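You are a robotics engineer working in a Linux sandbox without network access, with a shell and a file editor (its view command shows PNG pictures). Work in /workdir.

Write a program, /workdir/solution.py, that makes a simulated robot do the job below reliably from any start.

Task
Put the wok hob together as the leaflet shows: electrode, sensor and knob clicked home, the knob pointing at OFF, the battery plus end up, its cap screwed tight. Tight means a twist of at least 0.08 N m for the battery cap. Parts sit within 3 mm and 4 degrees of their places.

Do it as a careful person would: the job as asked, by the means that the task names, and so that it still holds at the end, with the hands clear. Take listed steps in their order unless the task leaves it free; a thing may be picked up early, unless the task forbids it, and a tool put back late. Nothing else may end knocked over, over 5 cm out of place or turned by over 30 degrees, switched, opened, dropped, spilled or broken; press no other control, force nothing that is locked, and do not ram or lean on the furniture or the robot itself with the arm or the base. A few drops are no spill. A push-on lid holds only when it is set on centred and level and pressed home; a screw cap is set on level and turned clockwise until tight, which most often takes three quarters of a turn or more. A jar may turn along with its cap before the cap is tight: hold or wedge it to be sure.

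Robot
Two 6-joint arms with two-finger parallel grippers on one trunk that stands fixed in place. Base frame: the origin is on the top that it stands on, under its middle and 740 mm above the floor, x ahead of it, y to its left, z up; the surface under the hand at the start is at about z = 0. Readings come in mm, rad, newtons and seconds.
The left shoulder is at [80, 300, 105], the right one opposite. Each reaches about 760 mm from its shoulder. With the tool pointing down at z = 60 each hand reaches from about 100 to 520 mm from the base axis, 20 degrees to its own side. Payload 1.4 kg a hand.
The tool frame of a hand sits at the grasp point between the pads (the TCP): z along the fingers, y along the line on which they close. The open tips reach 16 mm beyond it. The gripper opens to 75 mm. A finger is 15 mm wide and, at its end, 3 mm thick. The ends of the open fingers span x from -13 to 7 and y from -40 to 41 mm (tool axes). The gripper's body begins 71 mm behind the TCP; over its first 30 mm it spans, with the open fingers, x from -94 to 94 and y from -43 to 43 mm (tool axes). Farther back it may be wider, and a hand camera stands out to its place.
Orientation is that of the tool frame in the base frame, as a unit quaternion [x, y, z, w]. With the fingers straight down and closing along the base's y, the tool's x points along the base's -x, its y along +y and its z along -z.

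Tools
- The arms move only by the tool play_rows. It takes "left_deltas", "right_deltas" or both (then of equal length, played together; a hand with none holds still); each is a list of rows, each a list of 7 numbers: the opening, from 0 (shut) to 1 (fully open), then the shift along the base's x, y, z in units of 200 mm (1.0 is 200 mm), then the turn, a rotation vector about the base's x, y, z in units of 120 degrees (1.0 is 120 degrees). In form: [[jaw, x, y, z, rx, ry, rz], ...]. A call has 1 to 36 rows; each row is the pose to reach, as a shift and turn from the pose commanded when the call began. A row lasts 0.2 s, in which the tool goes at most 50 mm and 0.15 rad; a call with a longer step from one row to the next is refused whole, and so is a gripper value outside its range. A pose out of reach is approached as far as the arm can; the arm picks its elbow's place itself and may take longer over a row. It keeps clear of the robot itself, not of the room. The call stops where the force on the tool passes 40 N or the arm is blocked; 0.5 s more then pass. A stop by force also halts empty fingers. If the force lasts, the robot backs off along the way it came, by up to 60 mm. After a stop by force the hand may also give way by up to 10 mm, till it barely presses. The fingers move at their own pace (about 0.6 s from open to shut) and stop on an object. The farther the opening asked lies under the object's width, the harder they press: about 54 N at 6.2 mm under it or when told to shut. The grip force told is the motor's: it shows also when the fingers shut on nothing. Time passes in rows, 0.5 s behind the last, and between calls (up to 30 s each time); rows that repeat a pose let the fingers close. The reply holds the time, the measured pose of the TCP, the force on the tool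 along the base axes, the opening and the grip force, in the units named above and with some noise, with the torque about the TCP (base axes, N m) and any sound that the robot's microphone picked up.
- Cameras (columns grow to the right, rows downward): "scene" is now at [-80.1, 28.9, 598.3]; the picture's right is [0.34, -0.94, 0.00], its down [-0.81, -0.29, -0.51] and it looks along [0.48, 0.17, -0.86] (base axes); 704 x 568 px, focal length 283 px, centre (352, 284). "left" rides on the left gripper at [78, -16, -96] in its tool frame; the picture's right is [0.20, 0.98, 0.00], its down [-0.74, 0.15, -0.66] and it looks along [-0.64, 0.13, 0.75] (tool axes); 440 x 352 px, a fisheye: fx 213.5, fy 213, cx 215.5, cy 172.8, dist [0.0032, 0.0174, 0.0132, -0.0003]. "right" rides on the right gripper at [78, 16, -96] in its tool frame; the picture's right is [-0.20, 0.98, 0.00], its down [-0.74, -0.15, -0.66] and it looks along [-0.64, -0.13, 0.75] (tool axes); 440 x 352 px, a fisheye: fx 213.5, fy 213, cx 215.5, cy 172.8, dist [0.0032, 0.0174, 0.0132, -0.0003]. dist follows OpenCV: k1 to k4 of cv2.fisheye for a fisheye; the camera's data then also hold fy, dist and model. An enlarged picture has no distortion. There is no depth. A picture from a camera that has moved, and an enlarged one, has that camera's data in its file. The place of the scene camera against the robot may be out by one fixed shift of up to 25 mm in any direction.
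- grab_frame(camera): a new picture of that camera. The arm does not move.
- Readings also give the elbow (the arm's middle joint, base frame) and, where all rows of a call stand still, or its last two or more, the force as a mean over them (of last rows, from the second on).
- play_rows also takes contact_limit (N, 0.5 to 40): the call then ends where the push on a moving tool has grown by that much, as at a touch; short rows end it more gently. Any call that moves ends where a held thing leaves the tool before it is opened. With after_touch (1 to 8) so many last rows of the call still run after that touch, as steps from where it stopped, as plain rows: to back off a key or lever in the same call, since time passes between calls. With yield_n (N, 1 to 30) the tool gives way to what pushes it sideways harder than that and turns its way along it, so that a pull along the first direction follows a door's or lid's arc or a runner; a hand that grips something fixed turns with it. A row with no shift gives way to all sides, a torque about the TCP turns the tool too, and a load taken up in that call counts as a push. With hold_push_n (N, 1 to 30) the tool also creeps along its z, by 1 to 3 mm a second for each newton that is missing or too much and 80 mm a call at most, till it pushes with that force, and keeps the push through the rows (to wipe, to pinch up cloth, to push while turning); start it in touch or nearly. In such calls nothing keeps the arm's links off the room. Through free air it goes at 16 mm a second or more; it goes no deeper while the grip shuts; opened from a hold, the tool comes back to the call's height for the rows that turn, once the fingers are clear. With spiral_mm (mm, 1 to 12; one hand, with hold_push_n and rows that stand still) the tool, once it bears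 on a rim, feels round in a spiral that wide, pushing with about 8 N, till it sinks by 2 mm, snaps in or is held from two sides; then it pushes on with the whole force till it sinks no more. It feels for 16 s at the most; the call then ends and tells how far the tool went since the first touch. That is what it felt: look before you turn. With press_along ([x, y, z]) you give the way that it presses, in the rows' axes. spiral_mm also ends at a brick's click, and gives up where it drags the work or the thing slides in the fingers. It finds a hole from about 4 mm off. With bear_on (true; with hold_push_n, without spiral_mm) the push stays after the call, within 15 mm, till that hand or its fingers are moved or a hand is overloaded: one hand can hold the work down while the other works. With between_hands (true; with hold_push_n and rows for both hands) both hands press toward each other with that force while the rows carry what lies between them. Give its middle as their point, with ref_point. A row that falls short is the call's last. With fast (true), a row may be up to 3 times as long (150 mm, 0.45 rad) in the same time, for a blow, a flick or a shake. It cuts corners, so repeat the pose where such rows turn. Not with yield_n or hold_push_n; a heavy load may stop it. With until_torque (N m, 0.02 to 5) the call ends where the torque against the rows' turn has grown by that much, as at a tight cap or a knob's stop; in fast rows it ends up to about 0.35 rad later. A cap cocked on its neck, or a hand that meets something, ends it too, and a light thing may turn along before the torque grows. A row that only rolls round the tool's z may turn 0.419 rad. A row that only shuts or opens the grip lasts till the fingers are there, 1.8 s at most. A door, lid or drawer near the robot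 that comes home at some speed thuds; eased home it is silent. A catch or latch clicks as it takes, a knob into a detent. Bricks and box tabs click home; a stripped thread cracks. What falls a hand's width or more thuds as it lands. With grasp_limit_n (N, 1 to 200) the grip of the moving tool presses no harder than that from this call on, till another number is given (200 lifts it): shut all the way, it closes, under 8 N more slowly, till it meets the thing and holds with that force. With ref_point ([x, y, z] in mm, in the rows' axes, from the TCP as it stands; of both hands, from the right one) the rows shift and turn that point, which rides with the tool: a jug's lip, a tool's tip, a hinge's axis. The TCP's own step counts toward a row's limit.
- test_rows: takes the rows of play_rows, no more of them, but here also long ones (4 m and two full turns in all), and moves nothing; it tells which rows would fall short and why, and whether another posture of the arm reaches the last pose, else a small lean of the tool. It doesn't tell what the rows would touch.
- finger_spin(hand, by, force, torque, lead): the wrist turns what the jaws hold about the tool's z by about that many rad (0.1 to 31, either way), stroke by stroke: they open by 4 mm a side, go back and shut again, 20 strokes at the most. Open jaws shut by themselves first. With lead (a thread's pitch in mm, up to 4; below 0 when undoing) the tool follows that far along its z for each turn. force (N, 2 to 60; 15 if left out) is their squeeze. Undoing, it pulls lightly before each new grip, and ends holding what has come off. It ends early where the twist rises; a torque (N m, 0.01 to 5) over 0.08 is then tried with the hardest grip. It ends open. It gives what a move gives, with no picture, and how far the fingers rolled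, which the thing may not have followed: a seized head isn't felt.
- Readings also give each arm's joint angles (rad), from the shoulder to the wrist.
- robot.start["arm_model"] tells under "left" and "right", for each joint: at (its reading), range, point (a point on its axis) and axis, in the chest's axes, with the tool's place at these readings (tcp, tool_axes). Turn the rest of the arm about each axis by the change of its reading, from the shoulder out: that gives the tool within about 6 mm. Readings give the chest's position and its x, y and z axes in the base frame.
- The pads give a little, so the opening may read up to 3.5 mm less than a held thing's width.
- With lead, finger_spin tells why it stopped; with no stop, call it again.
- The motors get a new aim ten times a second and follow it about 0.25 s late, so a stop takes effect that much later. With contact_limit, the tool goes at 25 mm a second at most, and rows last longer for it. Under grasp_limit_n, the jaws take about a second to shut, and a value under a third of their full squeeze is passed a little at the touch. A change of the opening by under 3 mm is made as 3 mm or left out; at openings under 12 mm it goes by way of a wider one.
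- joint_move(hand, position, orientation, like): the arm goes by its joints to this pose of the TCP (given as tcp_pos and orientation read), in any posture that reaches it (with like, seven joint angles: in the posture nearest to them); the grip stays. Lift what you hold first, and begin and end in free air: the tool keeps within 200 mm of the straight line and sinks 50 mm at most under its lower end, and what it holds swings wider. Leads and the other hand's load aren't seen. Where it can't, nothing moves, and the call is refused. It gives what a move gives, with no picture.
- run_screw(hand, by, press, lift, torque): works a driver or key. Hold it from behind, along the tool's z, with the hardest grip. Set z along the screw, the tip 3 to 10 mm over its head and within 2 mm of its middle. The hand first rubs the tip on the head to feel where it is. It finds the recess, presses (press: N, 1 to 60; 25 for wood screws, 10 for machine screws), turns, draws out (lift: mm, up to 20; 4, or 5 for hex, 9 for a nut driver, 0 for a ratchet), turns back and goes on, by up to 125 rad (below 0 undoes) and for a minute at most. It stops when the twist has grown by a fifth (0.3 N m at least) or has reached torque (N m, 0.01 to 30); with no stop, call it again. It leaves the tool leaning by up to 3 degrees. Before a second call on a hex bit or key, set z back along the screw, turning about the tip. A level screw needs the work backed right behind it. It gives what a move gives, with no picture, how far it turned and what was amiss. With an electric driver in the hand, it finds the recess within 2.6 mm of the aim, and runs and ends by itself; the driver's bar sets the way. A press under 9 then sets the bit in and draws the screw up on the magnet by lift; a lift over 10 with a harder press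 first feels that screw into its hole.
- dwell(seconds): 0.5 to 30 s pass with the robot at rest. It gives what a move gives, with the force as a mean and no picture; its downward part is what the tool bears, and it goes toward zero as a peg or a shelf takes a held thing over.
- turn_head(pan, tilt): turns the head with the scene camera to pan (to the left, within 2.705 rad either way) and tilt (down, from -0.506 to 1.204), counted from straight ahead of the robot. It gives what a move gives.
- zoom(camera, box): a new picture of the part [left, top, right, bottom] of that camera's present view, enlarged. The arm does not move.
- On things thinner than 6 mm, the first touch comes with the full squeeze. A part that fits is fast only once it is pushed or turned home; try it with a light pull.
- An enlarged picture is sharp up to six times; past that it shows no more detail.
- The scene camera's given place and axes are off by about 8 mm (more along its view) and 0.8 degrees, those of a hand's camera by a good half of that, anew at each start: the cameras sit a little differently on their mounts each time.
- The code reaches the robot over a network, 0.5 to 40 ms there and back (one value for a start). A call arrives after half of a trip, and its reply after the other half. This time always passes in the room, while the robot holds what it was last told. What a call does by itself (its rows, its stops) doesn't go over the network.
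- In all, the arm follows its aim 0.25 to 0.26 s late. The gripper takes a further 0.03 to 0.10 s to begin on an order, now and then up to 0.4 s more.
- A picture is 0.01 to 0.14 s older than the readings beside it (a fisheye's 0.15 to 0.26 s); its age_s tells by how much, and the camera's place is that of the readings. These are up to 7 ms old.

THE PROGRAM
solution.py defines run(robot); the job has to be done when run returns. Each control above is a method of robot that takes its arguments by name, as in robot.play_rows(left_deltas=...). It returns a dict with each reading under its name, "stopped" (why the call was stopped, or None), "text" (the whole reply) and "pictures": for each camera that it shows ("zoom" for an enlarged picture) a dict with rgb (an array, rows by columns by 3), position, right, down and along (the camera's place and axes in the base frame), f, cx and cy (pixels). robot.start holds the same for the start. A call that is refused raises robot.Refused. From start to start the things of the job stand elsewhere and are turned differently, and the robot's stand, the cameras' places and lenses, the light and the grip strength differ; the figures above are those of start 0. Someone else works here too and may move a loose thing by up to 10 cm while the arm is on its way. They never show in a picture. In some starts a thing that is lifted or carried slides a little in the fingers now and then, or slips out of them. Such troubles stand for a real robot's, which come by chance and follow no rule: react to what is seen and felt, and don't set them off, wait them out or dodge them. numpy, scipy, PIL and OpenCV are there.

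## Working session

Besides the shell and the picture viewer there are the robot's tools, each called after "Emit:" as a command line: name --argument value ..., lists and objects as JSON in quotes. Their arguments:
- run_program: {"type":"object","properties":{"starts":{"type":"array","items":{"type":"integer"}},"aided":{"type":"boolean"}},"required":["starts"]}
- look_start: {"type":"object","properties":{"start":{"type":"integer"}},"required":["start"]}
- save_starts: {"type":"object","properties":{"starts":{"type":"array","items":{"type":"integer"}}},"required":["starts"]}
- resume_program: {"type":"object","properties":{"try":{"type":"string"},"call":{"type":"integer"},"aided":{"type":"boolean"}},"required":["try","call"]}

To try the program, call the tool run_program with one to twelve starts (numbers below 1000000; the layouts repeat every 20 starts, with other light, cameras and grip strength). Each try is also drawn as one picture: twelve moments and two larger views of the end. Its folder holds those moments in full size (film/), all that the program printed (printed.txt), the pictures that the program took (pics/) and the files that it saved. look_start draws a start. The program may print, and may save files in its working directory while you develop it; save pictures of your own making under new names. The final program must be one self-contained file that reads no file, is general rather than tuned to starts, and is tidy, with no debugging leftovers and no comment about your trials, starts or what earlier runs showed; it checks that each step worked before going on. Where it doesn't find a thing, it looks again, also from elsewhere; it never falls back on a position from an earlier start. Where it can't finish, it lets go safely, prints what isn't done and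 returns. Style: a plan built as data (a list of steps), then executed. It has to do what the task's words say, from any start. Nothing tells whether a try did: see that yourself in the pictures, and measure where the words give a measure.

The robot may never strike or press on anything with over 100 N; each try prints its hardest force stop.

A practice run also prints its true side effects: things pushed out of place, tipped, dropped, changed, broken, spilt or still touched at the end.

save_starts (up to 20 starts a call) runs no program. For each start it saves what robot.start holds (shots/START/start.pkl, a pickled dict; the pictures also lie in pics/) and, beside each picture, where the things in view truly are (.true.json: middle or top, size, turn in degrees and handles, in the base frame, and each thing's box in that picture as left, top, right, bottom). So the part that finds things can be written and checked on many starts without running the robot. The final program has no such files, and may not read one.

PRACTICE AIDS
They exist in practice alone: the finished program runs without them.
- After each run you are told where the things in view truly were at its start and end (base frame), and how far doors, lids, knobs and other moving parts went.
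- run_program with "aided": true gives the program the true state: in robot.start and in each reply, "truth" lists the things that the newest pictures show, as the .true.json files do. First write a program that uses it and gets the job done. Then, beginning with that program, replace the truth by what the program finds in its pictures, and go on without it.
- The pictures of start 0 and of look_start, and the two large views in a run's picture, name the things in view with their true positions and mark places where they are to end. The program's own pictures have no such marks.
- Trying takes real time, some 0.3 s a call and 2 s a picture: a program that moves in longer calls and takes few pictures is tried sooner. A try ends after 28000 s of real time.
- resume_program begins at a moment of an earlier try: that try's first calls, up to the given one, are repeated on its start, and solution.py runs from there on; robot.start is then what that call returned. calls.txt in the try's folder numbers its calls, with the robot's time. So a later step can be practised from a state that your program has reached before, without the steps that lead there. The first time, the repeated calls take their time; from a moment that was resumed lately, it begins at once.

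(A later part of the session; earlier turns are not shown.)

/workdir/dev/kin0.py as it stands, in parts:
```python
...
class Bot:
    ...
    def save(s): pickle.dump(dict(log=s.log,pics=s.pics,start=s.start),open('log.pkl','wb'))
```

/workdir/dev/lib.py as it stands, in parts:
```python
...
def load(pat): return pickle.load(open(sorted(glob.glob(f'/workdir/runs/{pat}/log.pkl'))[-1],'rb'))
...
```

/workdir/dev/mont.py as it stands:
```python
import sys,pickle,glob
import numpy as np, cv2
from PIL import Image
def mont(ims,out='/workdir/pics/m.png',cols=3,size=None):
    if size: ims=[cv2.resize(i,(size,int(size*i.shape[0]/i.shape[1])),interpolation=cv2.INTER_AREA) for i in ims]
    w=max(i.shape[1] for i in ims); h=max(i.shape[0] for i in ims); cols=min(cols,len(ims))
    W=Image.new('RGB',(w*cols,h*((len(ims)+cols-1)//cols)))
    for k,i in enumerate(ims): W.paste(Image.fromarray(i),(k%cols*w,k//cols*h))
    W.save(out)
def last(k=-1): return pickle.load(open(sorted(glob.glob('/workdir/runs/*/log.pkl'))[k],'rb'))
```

View /workdir/runs/050_start180/film.png

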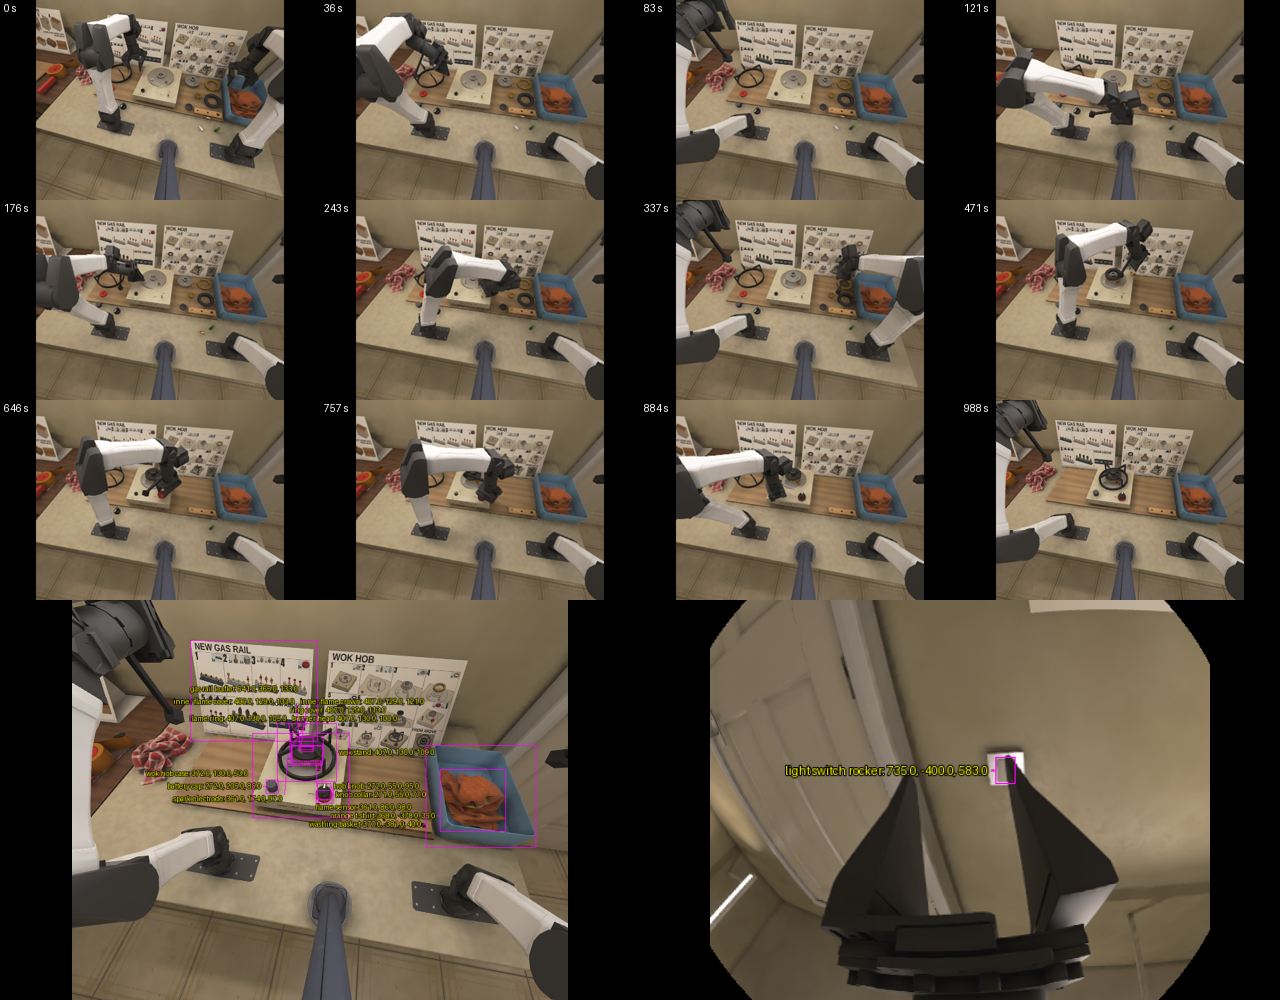

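```bash
cd /workdir; sed -n '/^# -* .*handling\|^class Handling/,$p' solution.py | head -520
```

```text
class Handling:
    """One carry of a part, from taking hold of it to letting go."""

    def __init__(self, cell, step, carry):
        self.cell, self.step, self.part, self.carry, self.arm = cell, step, cell.parts[step.part], carry, carry.arm
        self.opening = carry.grip.width + carry.grip.spare
        self.origin = None      # the tool's pose where the part was taken, as long as the hand alone bears the part

    @property
    def felt(self):
        """The held part's pose by the arm's readings."""
        return self.arm.tool @ self.part.in_hand

    def run(self):
        """Does the carry. However it goes, the hand ends open, above the part."""
        self.approach()
        self.cell.link.heard.clear()
        try:
            self.take()
            self.deliver()
        except MISHAPS:
            self.cell.setbacks += [self.arm.tool, raised(self.arm.tool, -LIFT)]
            self.put_back()
            raise
        finally:
            self.release()

    def deliver(self):
        step, target = self.step, self.carry.target
        if not (step.fixing and step.is_in(self.cell)):
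            self.lift()
            target = self.bring()
            if not self.carry.final:
                return self.lower(target)
            self.insert(target)
        if step.fixing:
            getattr(self, step.fixing)(target)

    # ------------------------------------------------------------ taking hold

    def approach(self):
        """Comes down over the part and measures where it is."""
        cell, arm, part, hold = self.cell, self.arm, self.part, self.carry.hold
        part.T = self.carry.source
        cell.park(cell.other(arm))
        cell.setbacks.append(part.T @ hold)
        cell.travel(arm, arm.joints(raised(part.T @ hold, LIFT)), self.opening)
        lean = 1 if abs(part.T[2, 2]) > 0.999 else 4
        doubt = 1.5, 1.5, 0.2 + 0.3 * lean, lean, lean, 3
        for _ in range(2 if self.carry.grip.spare < 8 else 1):
            T = observe(cell, arm, part, [part.T], doubt)
            surprise = T is not None and (norm(apply(T, part.middle) - part.centre) > 6 or T[:3, 2] @ part.T[:3, 2] < 0)
            if surprise:
                T = observe(cell, arm, part, [T], doubt, least=(SURE_SHARE + LEAST_SHARE) / 2)
            if T is None:
                part.lose()
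                raise Trouble(f'the {part.name} is not where it was')
            if surprise:
                part.T = part.tidy(T)
                raise Trouble(f'the {part.name} lies otherwise than it seemed')
            part.T = T
            arm.settle(raised(T @ hold, 14), within=(0.7, 2))
        cell.setbacks.pop()

    def take(self):
        arm, part = self.arm, self.part
        if norm(arm.settle(part.T @ self.carry.hold, within=(0.6, 0.8))) > 2.5:
            raise Trouble(f'the fingers do not get down around the {part.name}')
        arm.grip(0)
        part.in_hand, arm.load = squared(part, inv(arm.tool) @ part.T), part
        self.check_grip()

    def check_grip(self):
        grip = self.carry.grip
        if grip is not self.part.shoulder and not -min(4.5, grip.width / 2) < self.arm.opening - grip.width < 2.5:
            raise Trouble(f'the {self.part.name} is not between the pads')

    def lift(self):
        self.origin, self.part.fast = self.arm.tool, False
        self.arm.steer(raised(self.origin, LIFT + 4), rest=2)
        self.watch()

    def watch(self, *also):
        """Measures how the part lies in the hand."""
        self.check_grip()
        tool = self.arm.tool @ pose(p=PAD)
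        guesses = [tool @ pose(rot(Y * swivel * DEG)) @ inv(tool) @ self.felt for swivel in (0, -10, 10, -22, 22)]
        T = observe(self.cell, self.arm, self.part, guesses, (2, 2, 2, 4, 4, 4), also)
        if T is None:
            raise Trouble(f'the {self.part.name} is not seen in the hand')
        self.part.T = self.facing(T)
        self.part.in_hand = inv(self.arm.tool) @ self.part.T

    # ------------------------------------------------------------ carrying

    def facing(self, target):
        """The target, for a round part turned as the part is now."""
        if not self.part.round:
            return target
        return pose(rot(swing(self.felt[:3, 2], target[:3, 2])) @ self.felt[:3, :3], target[:3, 3])

    def adapt(self):
        """Plans the carry anew if the part has slid in the fingers; tells whether it did."""
        hold, hand = inv(self.part.in_hand), list(self.cell.arms).index(self.arm.hand)
        slide = gap(self.carry.hold @ pose(p=PAD), hold @ pose(p=PAD))
        amount = max(norm(slide[:3]), norm(slide[3:]) / DEG / 2)
        if amount < 3.5:
            return False
        carry = carry_with(self.cell, self.part, [(hand, (hold, self.carry.grip, 0))], self.step.stop(self.cell), True)
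        if carry is None and amount > 7:
            raise Trouble(f'the {self.part.name} has slid too far in the fingers')
        self.carry = carry or self.carry
        return carry is not None

    def bring(self):
        """Carries the part over its target and lines it up there by eye; returns the target as it is lined up."""
        arm, part, looks = self.arm, self.part, 0
        for _ in range(12):
            looks = 0 if self.adapt() else looks
            final, target = self.carry.final, self.carry.target
            rise, hover = (self.step.rise, self.step.depth - self.step.drop + 3) if final else (LIFT, 5)
            if looks == 0:
                self.cell.travel(arm, arm.joints(moved(target, Z * rise) @ self.carry.hold))
                self.check_grip()
                arm.settle(moved(target, Z * max(hover + 6, rise - 14)) @ self.carry.hold, within=(2, 3))
            else:
                target = self.facing(target)
                if looks > 1 and norm(gap(self.felt, target)[:2]) < 0.55:
                    return target
                arm.settle(moved(target, Z * hover), part.in_hand, (0.3, 1.5) if final else (2, 2))
                if looks > 3 or not final:
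                    return target
            self.watch(apply(target, part.hull))
            looks += 1
        raise Trouble(f'the {part.name} keeps sliding in the fingers')

    def lower(self, target, mouth=np.inf, floor=-8.0):
        """Lets the part sink till something bears it or it is down to floor; tells how far over the target that is."""
        height = gap(target, self.felt)[2]
        goal = moved(target, Z * height)
        while height > floor:
            goal = moved(goal, -Z * (1.5 if height > mouth - 3 else 3))
            self.arm.steer(goal @ inv(self.part.in_hand))
            height, miss = gap(target, self.felt)[2], gap(self.felt, goal)
            if miss[2] < -5:
                break
            self.arm.correct(np.clip(miss, -1.5, 1.5) * [0.5, 0.5, 0, 0.25, 0.25, 0.25], goal[:3, 3])
        return height

    # ------------------------------------------------------------ seating

    def push(self, target, force):
        """Bears down on the part where it is; tells how far over the target it then is."""
        self.check_grip()
        here = moved(target, Z * (gap(target, self.felt)[2] - 1.5))
        self.arm.steer(here @ inv(self.part.in_hand), -force * Z, rest=2)
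        return gap(target, self.felt)[2]

    def feel_around(self, target, mouth):
        """Bears lightly on the part and wiggles it along a spiral till it sinks; tells how far over the target it is."""
        for i in range(24):
            spot = moved(target, rot(Z * 3.3 * np.sqrt(i)) @ X * 0.45 * np.sqrt(i), Z * (-1) ** i * 4 * DEG)
            if self.arm.slack(self.arm.joints(spot @ inv(self.part.in_hand))) < 0:
                continue
            if self.push(spot, 4) < mouth - 3:
                break
            self.arm.correct(np.clip(gap(self.felt, spot), -1.5, 1.5) * [0.4, 0.4, 0, 0.2, 0.2, 0], spot[:3, 3])
        return self.push(target, 3)

    def insert(self, target):
        """Slides the part into its seat, lining it up anew whenever it stays on the rim."""
        mouth, floor = self.step.depth - self.step.drop, 2 if self.step.drop else -8
        for _ in range(4):
            height = self.lower(target, mouth, floor)
            if height > mouth - 3:
                height = self.feel_around(target, mouth)
            if height < mouth - 3:
                break
            self.watch(apply(target, self.part.hull))
            height = gap(target, self.felt)[2]
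            if height < mouth - 3:
                break
            self.arm.settle(moved(target, Z * (mouth + 3)), self.part.in_hand, (0.3, 1.5))
        else:
            raise Trouble(f'the {self.part.name} does not go into its seat')
        self.origin = None
        if self.step.drop:
            height = self.lower(target, mouth, floor)
        for force in (2, 4, 6, 8):
            if height > max(floor, 1):
                height = self.push(target, force)

    def listen(self):
        """Whether the part is fast, going by the last sound: it snaps as it goes home and pops as it comes loose."""
        heard = self.cell.link.heard
        if heard and self.step.fixing == 'click':
            self.part.fast = heard[-1] != 'pop'
        heard.clear()
        return self.part.fast

    def click(self, target):
        """Presses harder and harder till the part snaps in or the pads slide. If it stays silent, a light pull decides."""
        part, firm, heights = self.part, self.carry.grip is self.part.shoulder, []
        part.fast, part.presses = False, part.presses + 1
        for force in range(9, 37 if firm else 28, 3):
            if self.listen() or heights and heights[-1] < (-6 if firm else np.clip(heights[0], 0, 3) - 3):
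                break
            heights.append(self.push(target, force))
        if not self.listen() and part.presses > 1:
            home = self.push(target, 2)
            part.fast = self.push(target, -4) < home + 2 < 5

    def free_turns(self, tool, target, stride):
        """The poses through which the tool can go on turning about the target's axis, a stride at a time."""
        tools = np.array([target @ pose(rot(Z * stride * i)) @ inv(target) @ tool for i in range(1, 17)])
        q = self.arm.joints(tools)
        free = self.arm.slack(q) > 0.05
        rooms = self.cell.room(self.arm, np.nan_to_num(q), self.arm.hand_points(60, False), opening=60)
        return list(tools[np.cumprod(free & (np.minimum(*rooms) > 3)) > 0])

    def turn(self, target, angle):
        """Turns the cap by up to an angle, stroke by stroke. Tells how far it went if it came tight, else None."""
        arm, part, stride, turned = self.arm, self.part, np.copysign(20 * DEG, angle), 0.0
        level = moved(target, 2 * Z)
        for _ in range(12):
            for tool in self.free_turns(self.facing(level) @ inv(part.in_hand), target, stride):
                twists, turned = [], turned + stride
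                while len(twists) < 2 and all(twist > TIGHT for twist in twists):
                    tool[2, 3] = arm.tool[2, 3]
                    arm.steer(moved(tool, turn=Z * stride / 8 * len(twists)), -2.5 * Z, rest=1, stride=25)
                    twists.append(arm.read('ft_torque')[2])
                if min(twists) > TIGHT:
                    return turned
                if abs(turned) >= abs(angle):
                    return None
            arm.steer(arm.tool)
            arm.grip(60)
            upright = pose(rot(swing(arm.tool[:3, 2], -Z)) @ arm.tool[:3, :3], apply(level, 14 * Z)) @ pose(p=-PAD)
            back = [upright] + self.free_turns(upright, target, -stride)
            for tool in back:
                arm.steer(tool, stride=25)
            arm.settle(back[-1], within=(0.8, 1.5))
            arm.grip(0)
            part.in_hand = inv(back[-1]) @ level
            self.check_grip()
        return None

    def screw(self, target):
        """Screws the cap tight; if it jams before it is down, backs it off and begins again."""
        for _ in range(3):
            turned = self.turn(target, -4 * 2 * np.pi)
            if turned is None:
                break
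            self.arm.steer(self.arm.tool, rest=1)
            self.part.in_hand = inv(self.arm.tool) @ self.facing(moved(target, Z))
            self.watch()
            self.part.fast = abs(turned) > 3 * np.pi or self.step.offset(self.cell, self.part.T)[1] < 1.8
            if self.part.fast:
                return
            self.turn(target, 60 * DEG - turned)
        raise Trouble(f'the {self.part.name} does not come tight')

    # ------------------------------------------------------------ letting go

    def put_back(self):
        """Sets a part that the hand still bears down where it came from, or else right below the hand."""
        arm = self.arm
        if self.origin is None:
            return
        arm.grip(0)
        if arm.opening < 1.5:
            return
        with suppress(Trouble):
            arm.settle(raised(arm.tool, 20), within=(4, 4))
        with suppress(Trouble):
            self.cell.travel(arm, arm.joints(raised(self.origin, LIFT)))
            arm.settle(raised(self.origin, 20), within=(2, 1.5))
        with suppress(Trouble):
            self.lower(moved(self.felt, -Z * apply(self.felt, self.part.hull)[:, 2].min()))

    def release(self):
        """Takes the push off the part, opens the fingers, leaves upward and looks where the part has come to rest."""
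        cell, arm, part = self.cell, self.arm, self.part
        with suppress(Trouble):
            if arm.load is not None:
                part.T = self.felt
                arm.steer(arm.tool, -Z * (1 + part.weight))
        tool, arm.load = arm.tool, None
        for move in (lambda: arm.steer(tool), lambda: arm.grip(max(self.opening, arm.opening + 4)),
                     lambda: arm.steer(raised(tool, LIFT / 2)), lambda: arm.settle(raised(tool, LIFT + 4), within=(6, 6))):
            with suppress(Trouble):
                move()
        self.listen()
        home = moved(self.carry.target, -Z * self.step.drop * self.carry.final)
        near = norm(apply(self.carry.target, part.middle) - part.centre) < 30
        T = observe(cell, arm, part, [home] * int(near) + [part.T], (1.5, 1.5, 1.5, 1.2, 1.2, 3),
                    least=0.4 if near and self.origin is None else LEAST_SHARE)
        if T is None:
            part.lose()
        else:
            part.T = part.tidy(T)


def set_aside(cell, part):
    """Takes a part off the hob to a free spot; tells whether there was a way to do so."""
    part.attempts += 1
    for x, y, z in (apply(inv(cell.hob), spot) for spot in free_spots(cell, part)):
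        step = Step(part.name, (x, y), height=z, depth=7, rise=LIFT)
        carry = plan_carry(cell, part, step.stop(cell))
        if carry:
            part.seated = False
            Handling(cell, step, carry).run()
            return True
    return False


def shove(cell, part, arm, tool, shift):
    """Slides a part by a shift with the shut fingers, beginning at a pose of the tool behind it."""
    cell.setbacks.append(tool)
    cell.park(cell.other(arm))
    cell.travel(arm, arm.joints(raised(tool, LIFT)), 0)
    T = observe(cell, arm, part, [part.T], (1.5, 1.5, 1, 3, 3, 3))
    part.lose()
    if T is None:
        raise Trouble(f'the {part.name} is not where it was')
    with suppress(Trouble):
        for offset in np.linspace(0, shift, int(norm(shift) / 8)):
            if norm(arm.settle(moved(tool, offset), within=(2.5, 1.2))) > 6:
                break
    arm.steer(raised(moved(arm.tool, -4 * unit(shift)), LIFT))


def dislodge(cell, step):
    """Gets a step's part out of a tight spot: by a shove if there is room for one, or else with a cramped hold."""
    part = cell.parts[step.part]
    room, plan = plan_shove(cell, part)
    carry = room < SNUG and plan_squeeze(cell, part, step.stop(cell), CRAMPED)
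    if carry:
        return Handling(cell, step, carry).run()
    part.squeezes = 0
    if plan:
        return shove(cell, part, *plan)
    cell.setbacks.append(part.T)
    part.attempts += 2
    part.lose()
    raise Trouble(f'no hold brings the {part.name} to its seat')


# ---------------------------------------------------------------- the plan

PLAN = [Step('electrode', WHITE_SOCKET, height=79, depth=9, rise=29, fixing='click'),
        Step('sensor', BRASS_SOCKET, height=79, depth=9, rise=29, fixing='click'),
        Step('burner head', BURNER, height=79.7, depth=12.3, rise=34),
        Step('flame ring', BURNER, height=98, depth=5, rise=42),
        Step('ring cover', BURNER, height=105.5, depth=7, rise=35),
        Step('crown', BURNER, height=110, depth=10, rise=30, into='burner head'),
        Step('crown cover', BURNER, height=125, depth=7, rise=27, into='crown'),
        Step('collar', SPINDLE, height=72, depth=22, rise=39, drop=3),
        Step('battery', WELL, height=42, depth=41, rise=50, drop=12, play=2),
        Step('knob', SPINDLE, height=82, depth=12.5, rise=33, fixing='click'),
        Step('battery cap', WELL, height=73, depth=10.4, rise=42, fixing='screw'),
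        Step('wok stand', BURNER, height=72, depth=6, rise=88)]
ATTEMPTS = 12


def in_the_way(cell, step):
    """The parts of later steps that lie over a step's seat, and with them its own if it does, the highest first."""
    own, spot = cell.parts[step.part], step.seat(cell)[:3, 3]
    parts = [cell.parts[later.part] for later in PLAN[PLAN.index(step):]]
    parts = [p for p in parts if p.T is not None and not p.fast and p.attempts < ATTEMPTS // 2
             and p.centre[2] > max(spot[2], CASE_TOP) and norm((p.centre - spot)[:2]) < p.radius + own.radius]
    return sorted(parts, key=lambda p: -apply(p.T, p.hull)[:, 2].max()) if parts != [own] else []


def attempt(cell, step):
    """Makes one move toward a step's end: clears its seat, or brings its part there or to a better place to take it."""
    part = cell.parts[step.part]
    part.seat = step.seat(cell)
    if part.T is not None and not step.is_done(cell) and any(set_aside(cell, p) for p in in_the_way(cell, step)):
        return
    part.attempts += 1
    if part.T is None:
        search(cell, [part])
        if part.T is None:
            part.attempts += ATTEMPTS // 3
            raise Trouble(f'the {part.name} is not to be found')
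        if in_the_way(cell, step):
            return
    if not step.is_done(cell):
        press = part.shoulder and step.is_in(cell) and plan_press(cell, part, step.stop(cell))
        carry = press or plan_carry(cell, part, step.stop(cell))
        if carry:
            Handling(cell, step, carry).run()
        else:
            dislodge(cell, step)
    part.seated = step.is_done(cell)


def assemble(cell):
    cell.raise_arms()
    cell.find_hob()
    for arm in cell.arms.values():
        cell.calibrate(arm)
        cell.park(arm)
    search(cell, list(cell.parts.values()), 4)
    while True:
        with suppress(*MISHAPS):
            review(cell)
        step = next((step for step in PLAN if not cell.parts[step.part].seated), None)
        if step is None or cell.parts[step.part].attempts >= ATTEMPTS:
            return
        try:
            attempt(cell, step)
        except MISHAPS as trouble:
            print(f'{step.part}: {trouble}')


def run(robot):
    cell = Cell(robot)
    try:
        assemble(cell)
    except MISHAPS as trouble:
        print(trouble)
    for arm in cell.arms.values():
        with suppress(*MISHAPS):
            cell.park(arm)
    left = [step.part for step in PLAN if not cell.parts[step.part].seated]
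    print('Not done: ' + ', '.join(left) if left else 'The hob is assembled.')
```

```bash
cd /workdir/runs; ls 050_start180/pics | tail -30; cat 050_start180/pics/$(ls 050_start180/pics | grep json | tail -1); cat /workdir/dev/pm.py; sed -n '/^def review/,/^def \|^class /p' /workdir/solution.py
```

```text
879_zoom.json
879_zoom.png
880_zoom.json
880_zoom.png
881_zoom.json
881_zoom.png
882_zoom.json
882_zoom.png
883_zoom.json
883_zoom.png
886_zoom.json
886_zoom.png
887_zoom.json
887_zoom.png
896_zoom.json
896_zoom.png
897_zoom.json
897_zoom.png
900_zoom.json
900_zoom.png
901_zoom.json
901_zoom.png
902_zoom.json
902_zoom.png
906_zoom.json
906_zoom.png
907_zoom.json
907_zoom.png
908_zoom.json
908_zoom.png
{"position": [191.0, 236.4, 198.4], "right": [0.2989, 0.9541, -0.0199], "down": [0.6751, -0.1967, 0.7111], "along": [0.6744, -0.2259, -0.7029], "f": 274.9, "cx": 219.6, "cy": 272.7, "age_s": 0.16}# montage of a run's own pics: pm.py run t0 t1 size cols [cam] [skip]
import sys,glob,os,json,cv2,numpy as np
from PIL import Image
from mont import mont
run=sorted(glob.glob(f'/workdir/runs/{sys.argv[1]}'))[-1]; t0,t1,size,cols=map(float,sys.argv[2:6])
cam=sys.argv[6] if len(sys.argv)>6 else ''
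T={int(l.split()[0]):float(l.split()[1]) for l in open(run+'/calls.txt') if l.split()[0].isdigit()}
ims=[]
for f in sorted(glob.glob(run+'/pics/*.png'),key=lambda f:int(os.path.basename(f).split('_')[0])):
    n=int(os.path.basename(f).split('_')[0]); j=json.load(open(f[:-4]+'.json'))
    scene=j['position'][2]>560 and j['position'][0]<0
    if t0<=n<=t1 and (cam=='' or (cam=='scene')==scene):
        im=np.array(Image.open(f).convert('RGB')); s=size/max(im.shape[:2]); im=cv2.resize(im,None,fx=s,fy=s,interpolation=cv2.INTER_AREA)
        cv2.putText(im,f'{n} {T.get(n,0):.0f}s',(2,12),0,.45,(255,255,0)); ims.append(im)
print(len(ims)); mont(ims,cols=int(cols))
def review_seats(cell):
    """Makes sure that the parts that merely rest in their seats are still there, and finds those that aren't."""
    resting = [part for part in cell.parts.values() if part.seated and not part.fast]
    view, excusable = resting and cell.look('scene', apply(cell.hob, HOB[0].corners), 15), 0.5
    if all(lacking(cell, part, view) < excusable for part in resting):
        return
    cell.clear_view()
    while resting:
        lack, part = max(((lacking(cell, part), part) for part in resting), key=first)
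        if lack < excusable:
            return
        seat = part.T
        resting.remove(part)
        part.lose()
        search(cell, [part], 1)
        if part.T is None and lack > 0.6:
            return
        if part.T is None or norm(part.centre - part.last_seen) < 3:
            part.T, part.seated = seat, True
        else:
            excusable = 0.3


def review(cell):
```

```bash
cd /workdir/dev; cat > vf.py <<'EOF'
import sys,glob,os,json,cv2,numpy as np
from PIL import Image
Y0={2:80,7:30,9:30,10:30,17:30,19:30,11:230,12:230,15:-20}
rows=[]
for run in sorted(glob.glob(f'/workdir/runs/{sys.argv[1]}_start*')):
    s=int(run.split('start')[-1]); y0=Y0.get(s%20,130)
    T={int(l.split()[0]):float(l.split()[1]) for l in open(run+'/calls.txt') if l.split()[0].isdigit()}
    fs=sorted(glob.glob(run+'/pics/*.png'),key=lambda f:int(os.path.basename(f).split('_')[0]))
    ok=[]
    for f in fs:
        j=json.load(open(f[:-4]+'.json'))
        if j['position'][2]>560 and j['position'][0]<0 and j['f']>600:
            d=np.array([272,y0+75,90.])-j['position']; z=d@j['along']
            u,v=j['f']*(d@j['right'])/z+j['cx'],j['f']*(d@j['down'])/z+j['cy']
            w,h=Image.open(f).size
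            if 0<u<w and 0<v<h: ok.append((f,u,v,j['f']/z))
    print(s,len(fs),os.path.basename(fs[-1]),max(T),[os.path.basename(o[0]) for o in ok[-6:]])
    row=[]
    for f,u,v,k in ok[-6:]:
        im=np.array(Image.open(f).convert('RGB')); r=int(40*k)
        c=cv2.resize(cv2.getRectSubPix(im,(2*r,2*r),(float(u),float(v))),(130,130),interpolation=cv2.INTER_CUBIC)
        cv2.putText(c,f'{s} #{os.path.basename(f).split("_")[0]}',(2,12),0,.42,(0,0,255)); row.append(c)
    rows.append(np.hstack(row))
h=(len(rows)+1)//2
Image.fromarray(np.hstack([np.vstack(rows[:h]),np.vstack(rows[h:])])).save('/workdir/pics/m.png')
EOF
python vf.py 050
```

```text
180 338 1091_zoom.png 1038 ['1027_zoom.png', '1029_zoom.png', '1030_zoom.png', '1088_zoom.png', '1090_zoom.png', '1091_zoom.png']
181 310 1013_zoom.png 961 ['936_zoom.png', '939_zoom.png', '940_zoom.png', '1010_zoom.png', '1012_zoom.png', '1013_zoom.png']
182 327 1093_zoom.png 1041 ['1039_zoom.png', '1040_zoom.png', '1090_zoom.png', '1091_zoom.png', '1092_zoom.png', '1093_zoom.png']
183 308 1013_zoom.png 960 ['953_zoom.png', '954_zoom.png', '1009_zoom.png', '1010_zoom.png', '1012_zoom.png', '1013_zoom.png']
184 330 1058_zoom.png 1004 ['1051_zoom.png', '1053_zoom.png', '1054_zoom.png', '1055_zoom.png', '1057_zoom.png', '1058_zoom.png']
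185 310 1033_zoom.png 980 ['974_zoom.png', '975_zoom.png', '1030_zoom.png', '1031_zoom.png', '1032_zoom.png', '1033_zoom.png']
186 339 1249_zoom.png 1192 ['1205_zoom.png', '1245_zoom.png', '1246_zoom.png', '1247_zoom.png', '1248_zoom.png', '1249_zoom.png']
187 312 1004_zoom.png 953 ['981_zoom.png', '1000_zoom.png', '1001_zoom.png', '1002_zoom.png', '1003_zoom.png', '1004_zoom.png']
188 332 1114_zoom.png 1062 ['1044_zoom.png', '1046_zoom.png', '1047_zoom.png', '1111_zoom.png', '1113_zoom.png', '1114_zoom.png']
189 345 1147_zoom.png 1092 ['1077_zoom.png', '1078_zoom.png', '1144_zoom.png', '1145_zoom.png', '1146_zoom.png', '1147_zoom.png']
```

View /workdir/pics/m.png

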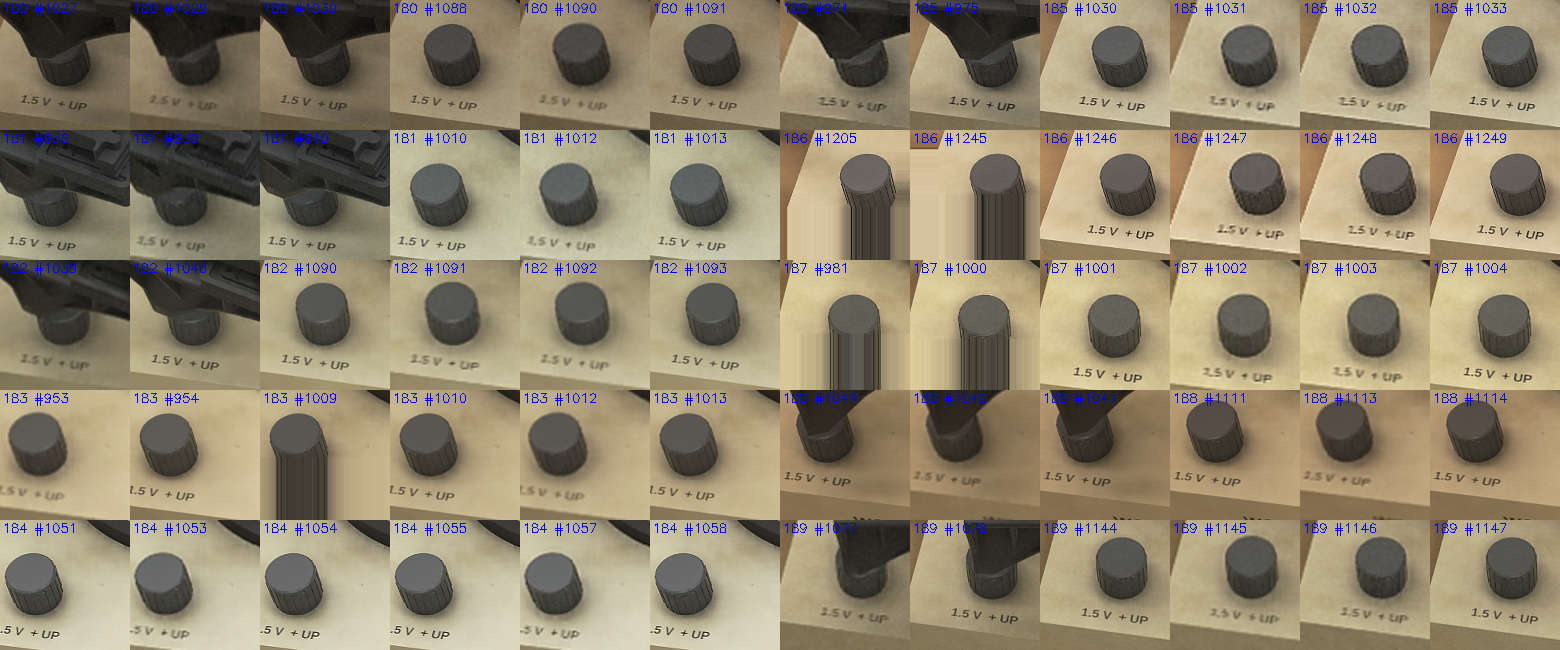

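```bash
cd /workdir/dev; cat > vf2.py <<'EOF'
import sys,glob,os,json,cv2,numpy as np
from PIL import Image
Y0={2:80,7:30,9:30,10:30,17:30,19:30,11:230,12:230,15:-20}
num=lambda f:int(os.path.basename(f).split('_')[0])
def shows(fs,p,fmin):
    ok=[]
    for f in fs:
        j=json.load(open(f[:-4]+'.json'))
        if j['position'][2]>560 and j['position'][0]<0 and j['f']>fmin:
            d=np.array(p)-j['position']; z=d@j['along']
            u,v=j['f']*(d@j['right'])/z+j['cx'],j['f']*(d@j['down'])/z+j['cy']
            w,h=Image.open(f).size; m=20*j['f']/z
            if m<u<w-m and m<v<h-m: ok.append((f,u,v,j['f']/z))
    return ok
def crop(o,s,mm):
    f,u,v,k=o; im=np.array(Image.open(f).convert('RGB')); r=int(mm*k)
    c=cv2.resize(cv2.getRectSubPix(im,(2*r,2*r),(float(u),float(v))),(150,150),interpolation=cv2.INTER_CUBIC)
    cv2.putText(c,f'{s} #{num(f)}',(2,12),0,.42,(0,0,255)); return c
rows=[]
for run in sorted(glob.glob(f'/workdir/runs/{sys.argv[1]}_start*')):
    s=int(run.split('start')[-1]); y0=Y0.get(s%20,130)
    fs=sorted(glob.glob(run+'/pics/*.png'),key=num); end=num(fs[-1])
    ok=[o for o in shows(fs,[272,y0+75,90.],800) if end-330<num(o[0])<end-140]
    groups={}
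    for o in ok:
        g=next((g for g in groups if abs(g-num(o[0]))<10),num(o[0]))
        if g not in groups or o[3]>groups[g][3]: groups[g]=o
    pick=list(groups.values())[-4:]
    row=[crop(o,s,32) for o in pick]+[np.zeros((150,150,3),np.uint8)]*(4-len(pick))
    row.append(crop(shows(fs,[272,y0-75,85.],600)[-1],s,60))
    rows.append(np.hstack(row))
h=(len(rows)+1)//2
Image.fromarray(np.hstack([np.vstack(rows[:h]),np.vstack(rows[h:])])).save('/workdir/pics/m.png')
EOF
python vf2.py 050
```

```text
(no output)
```

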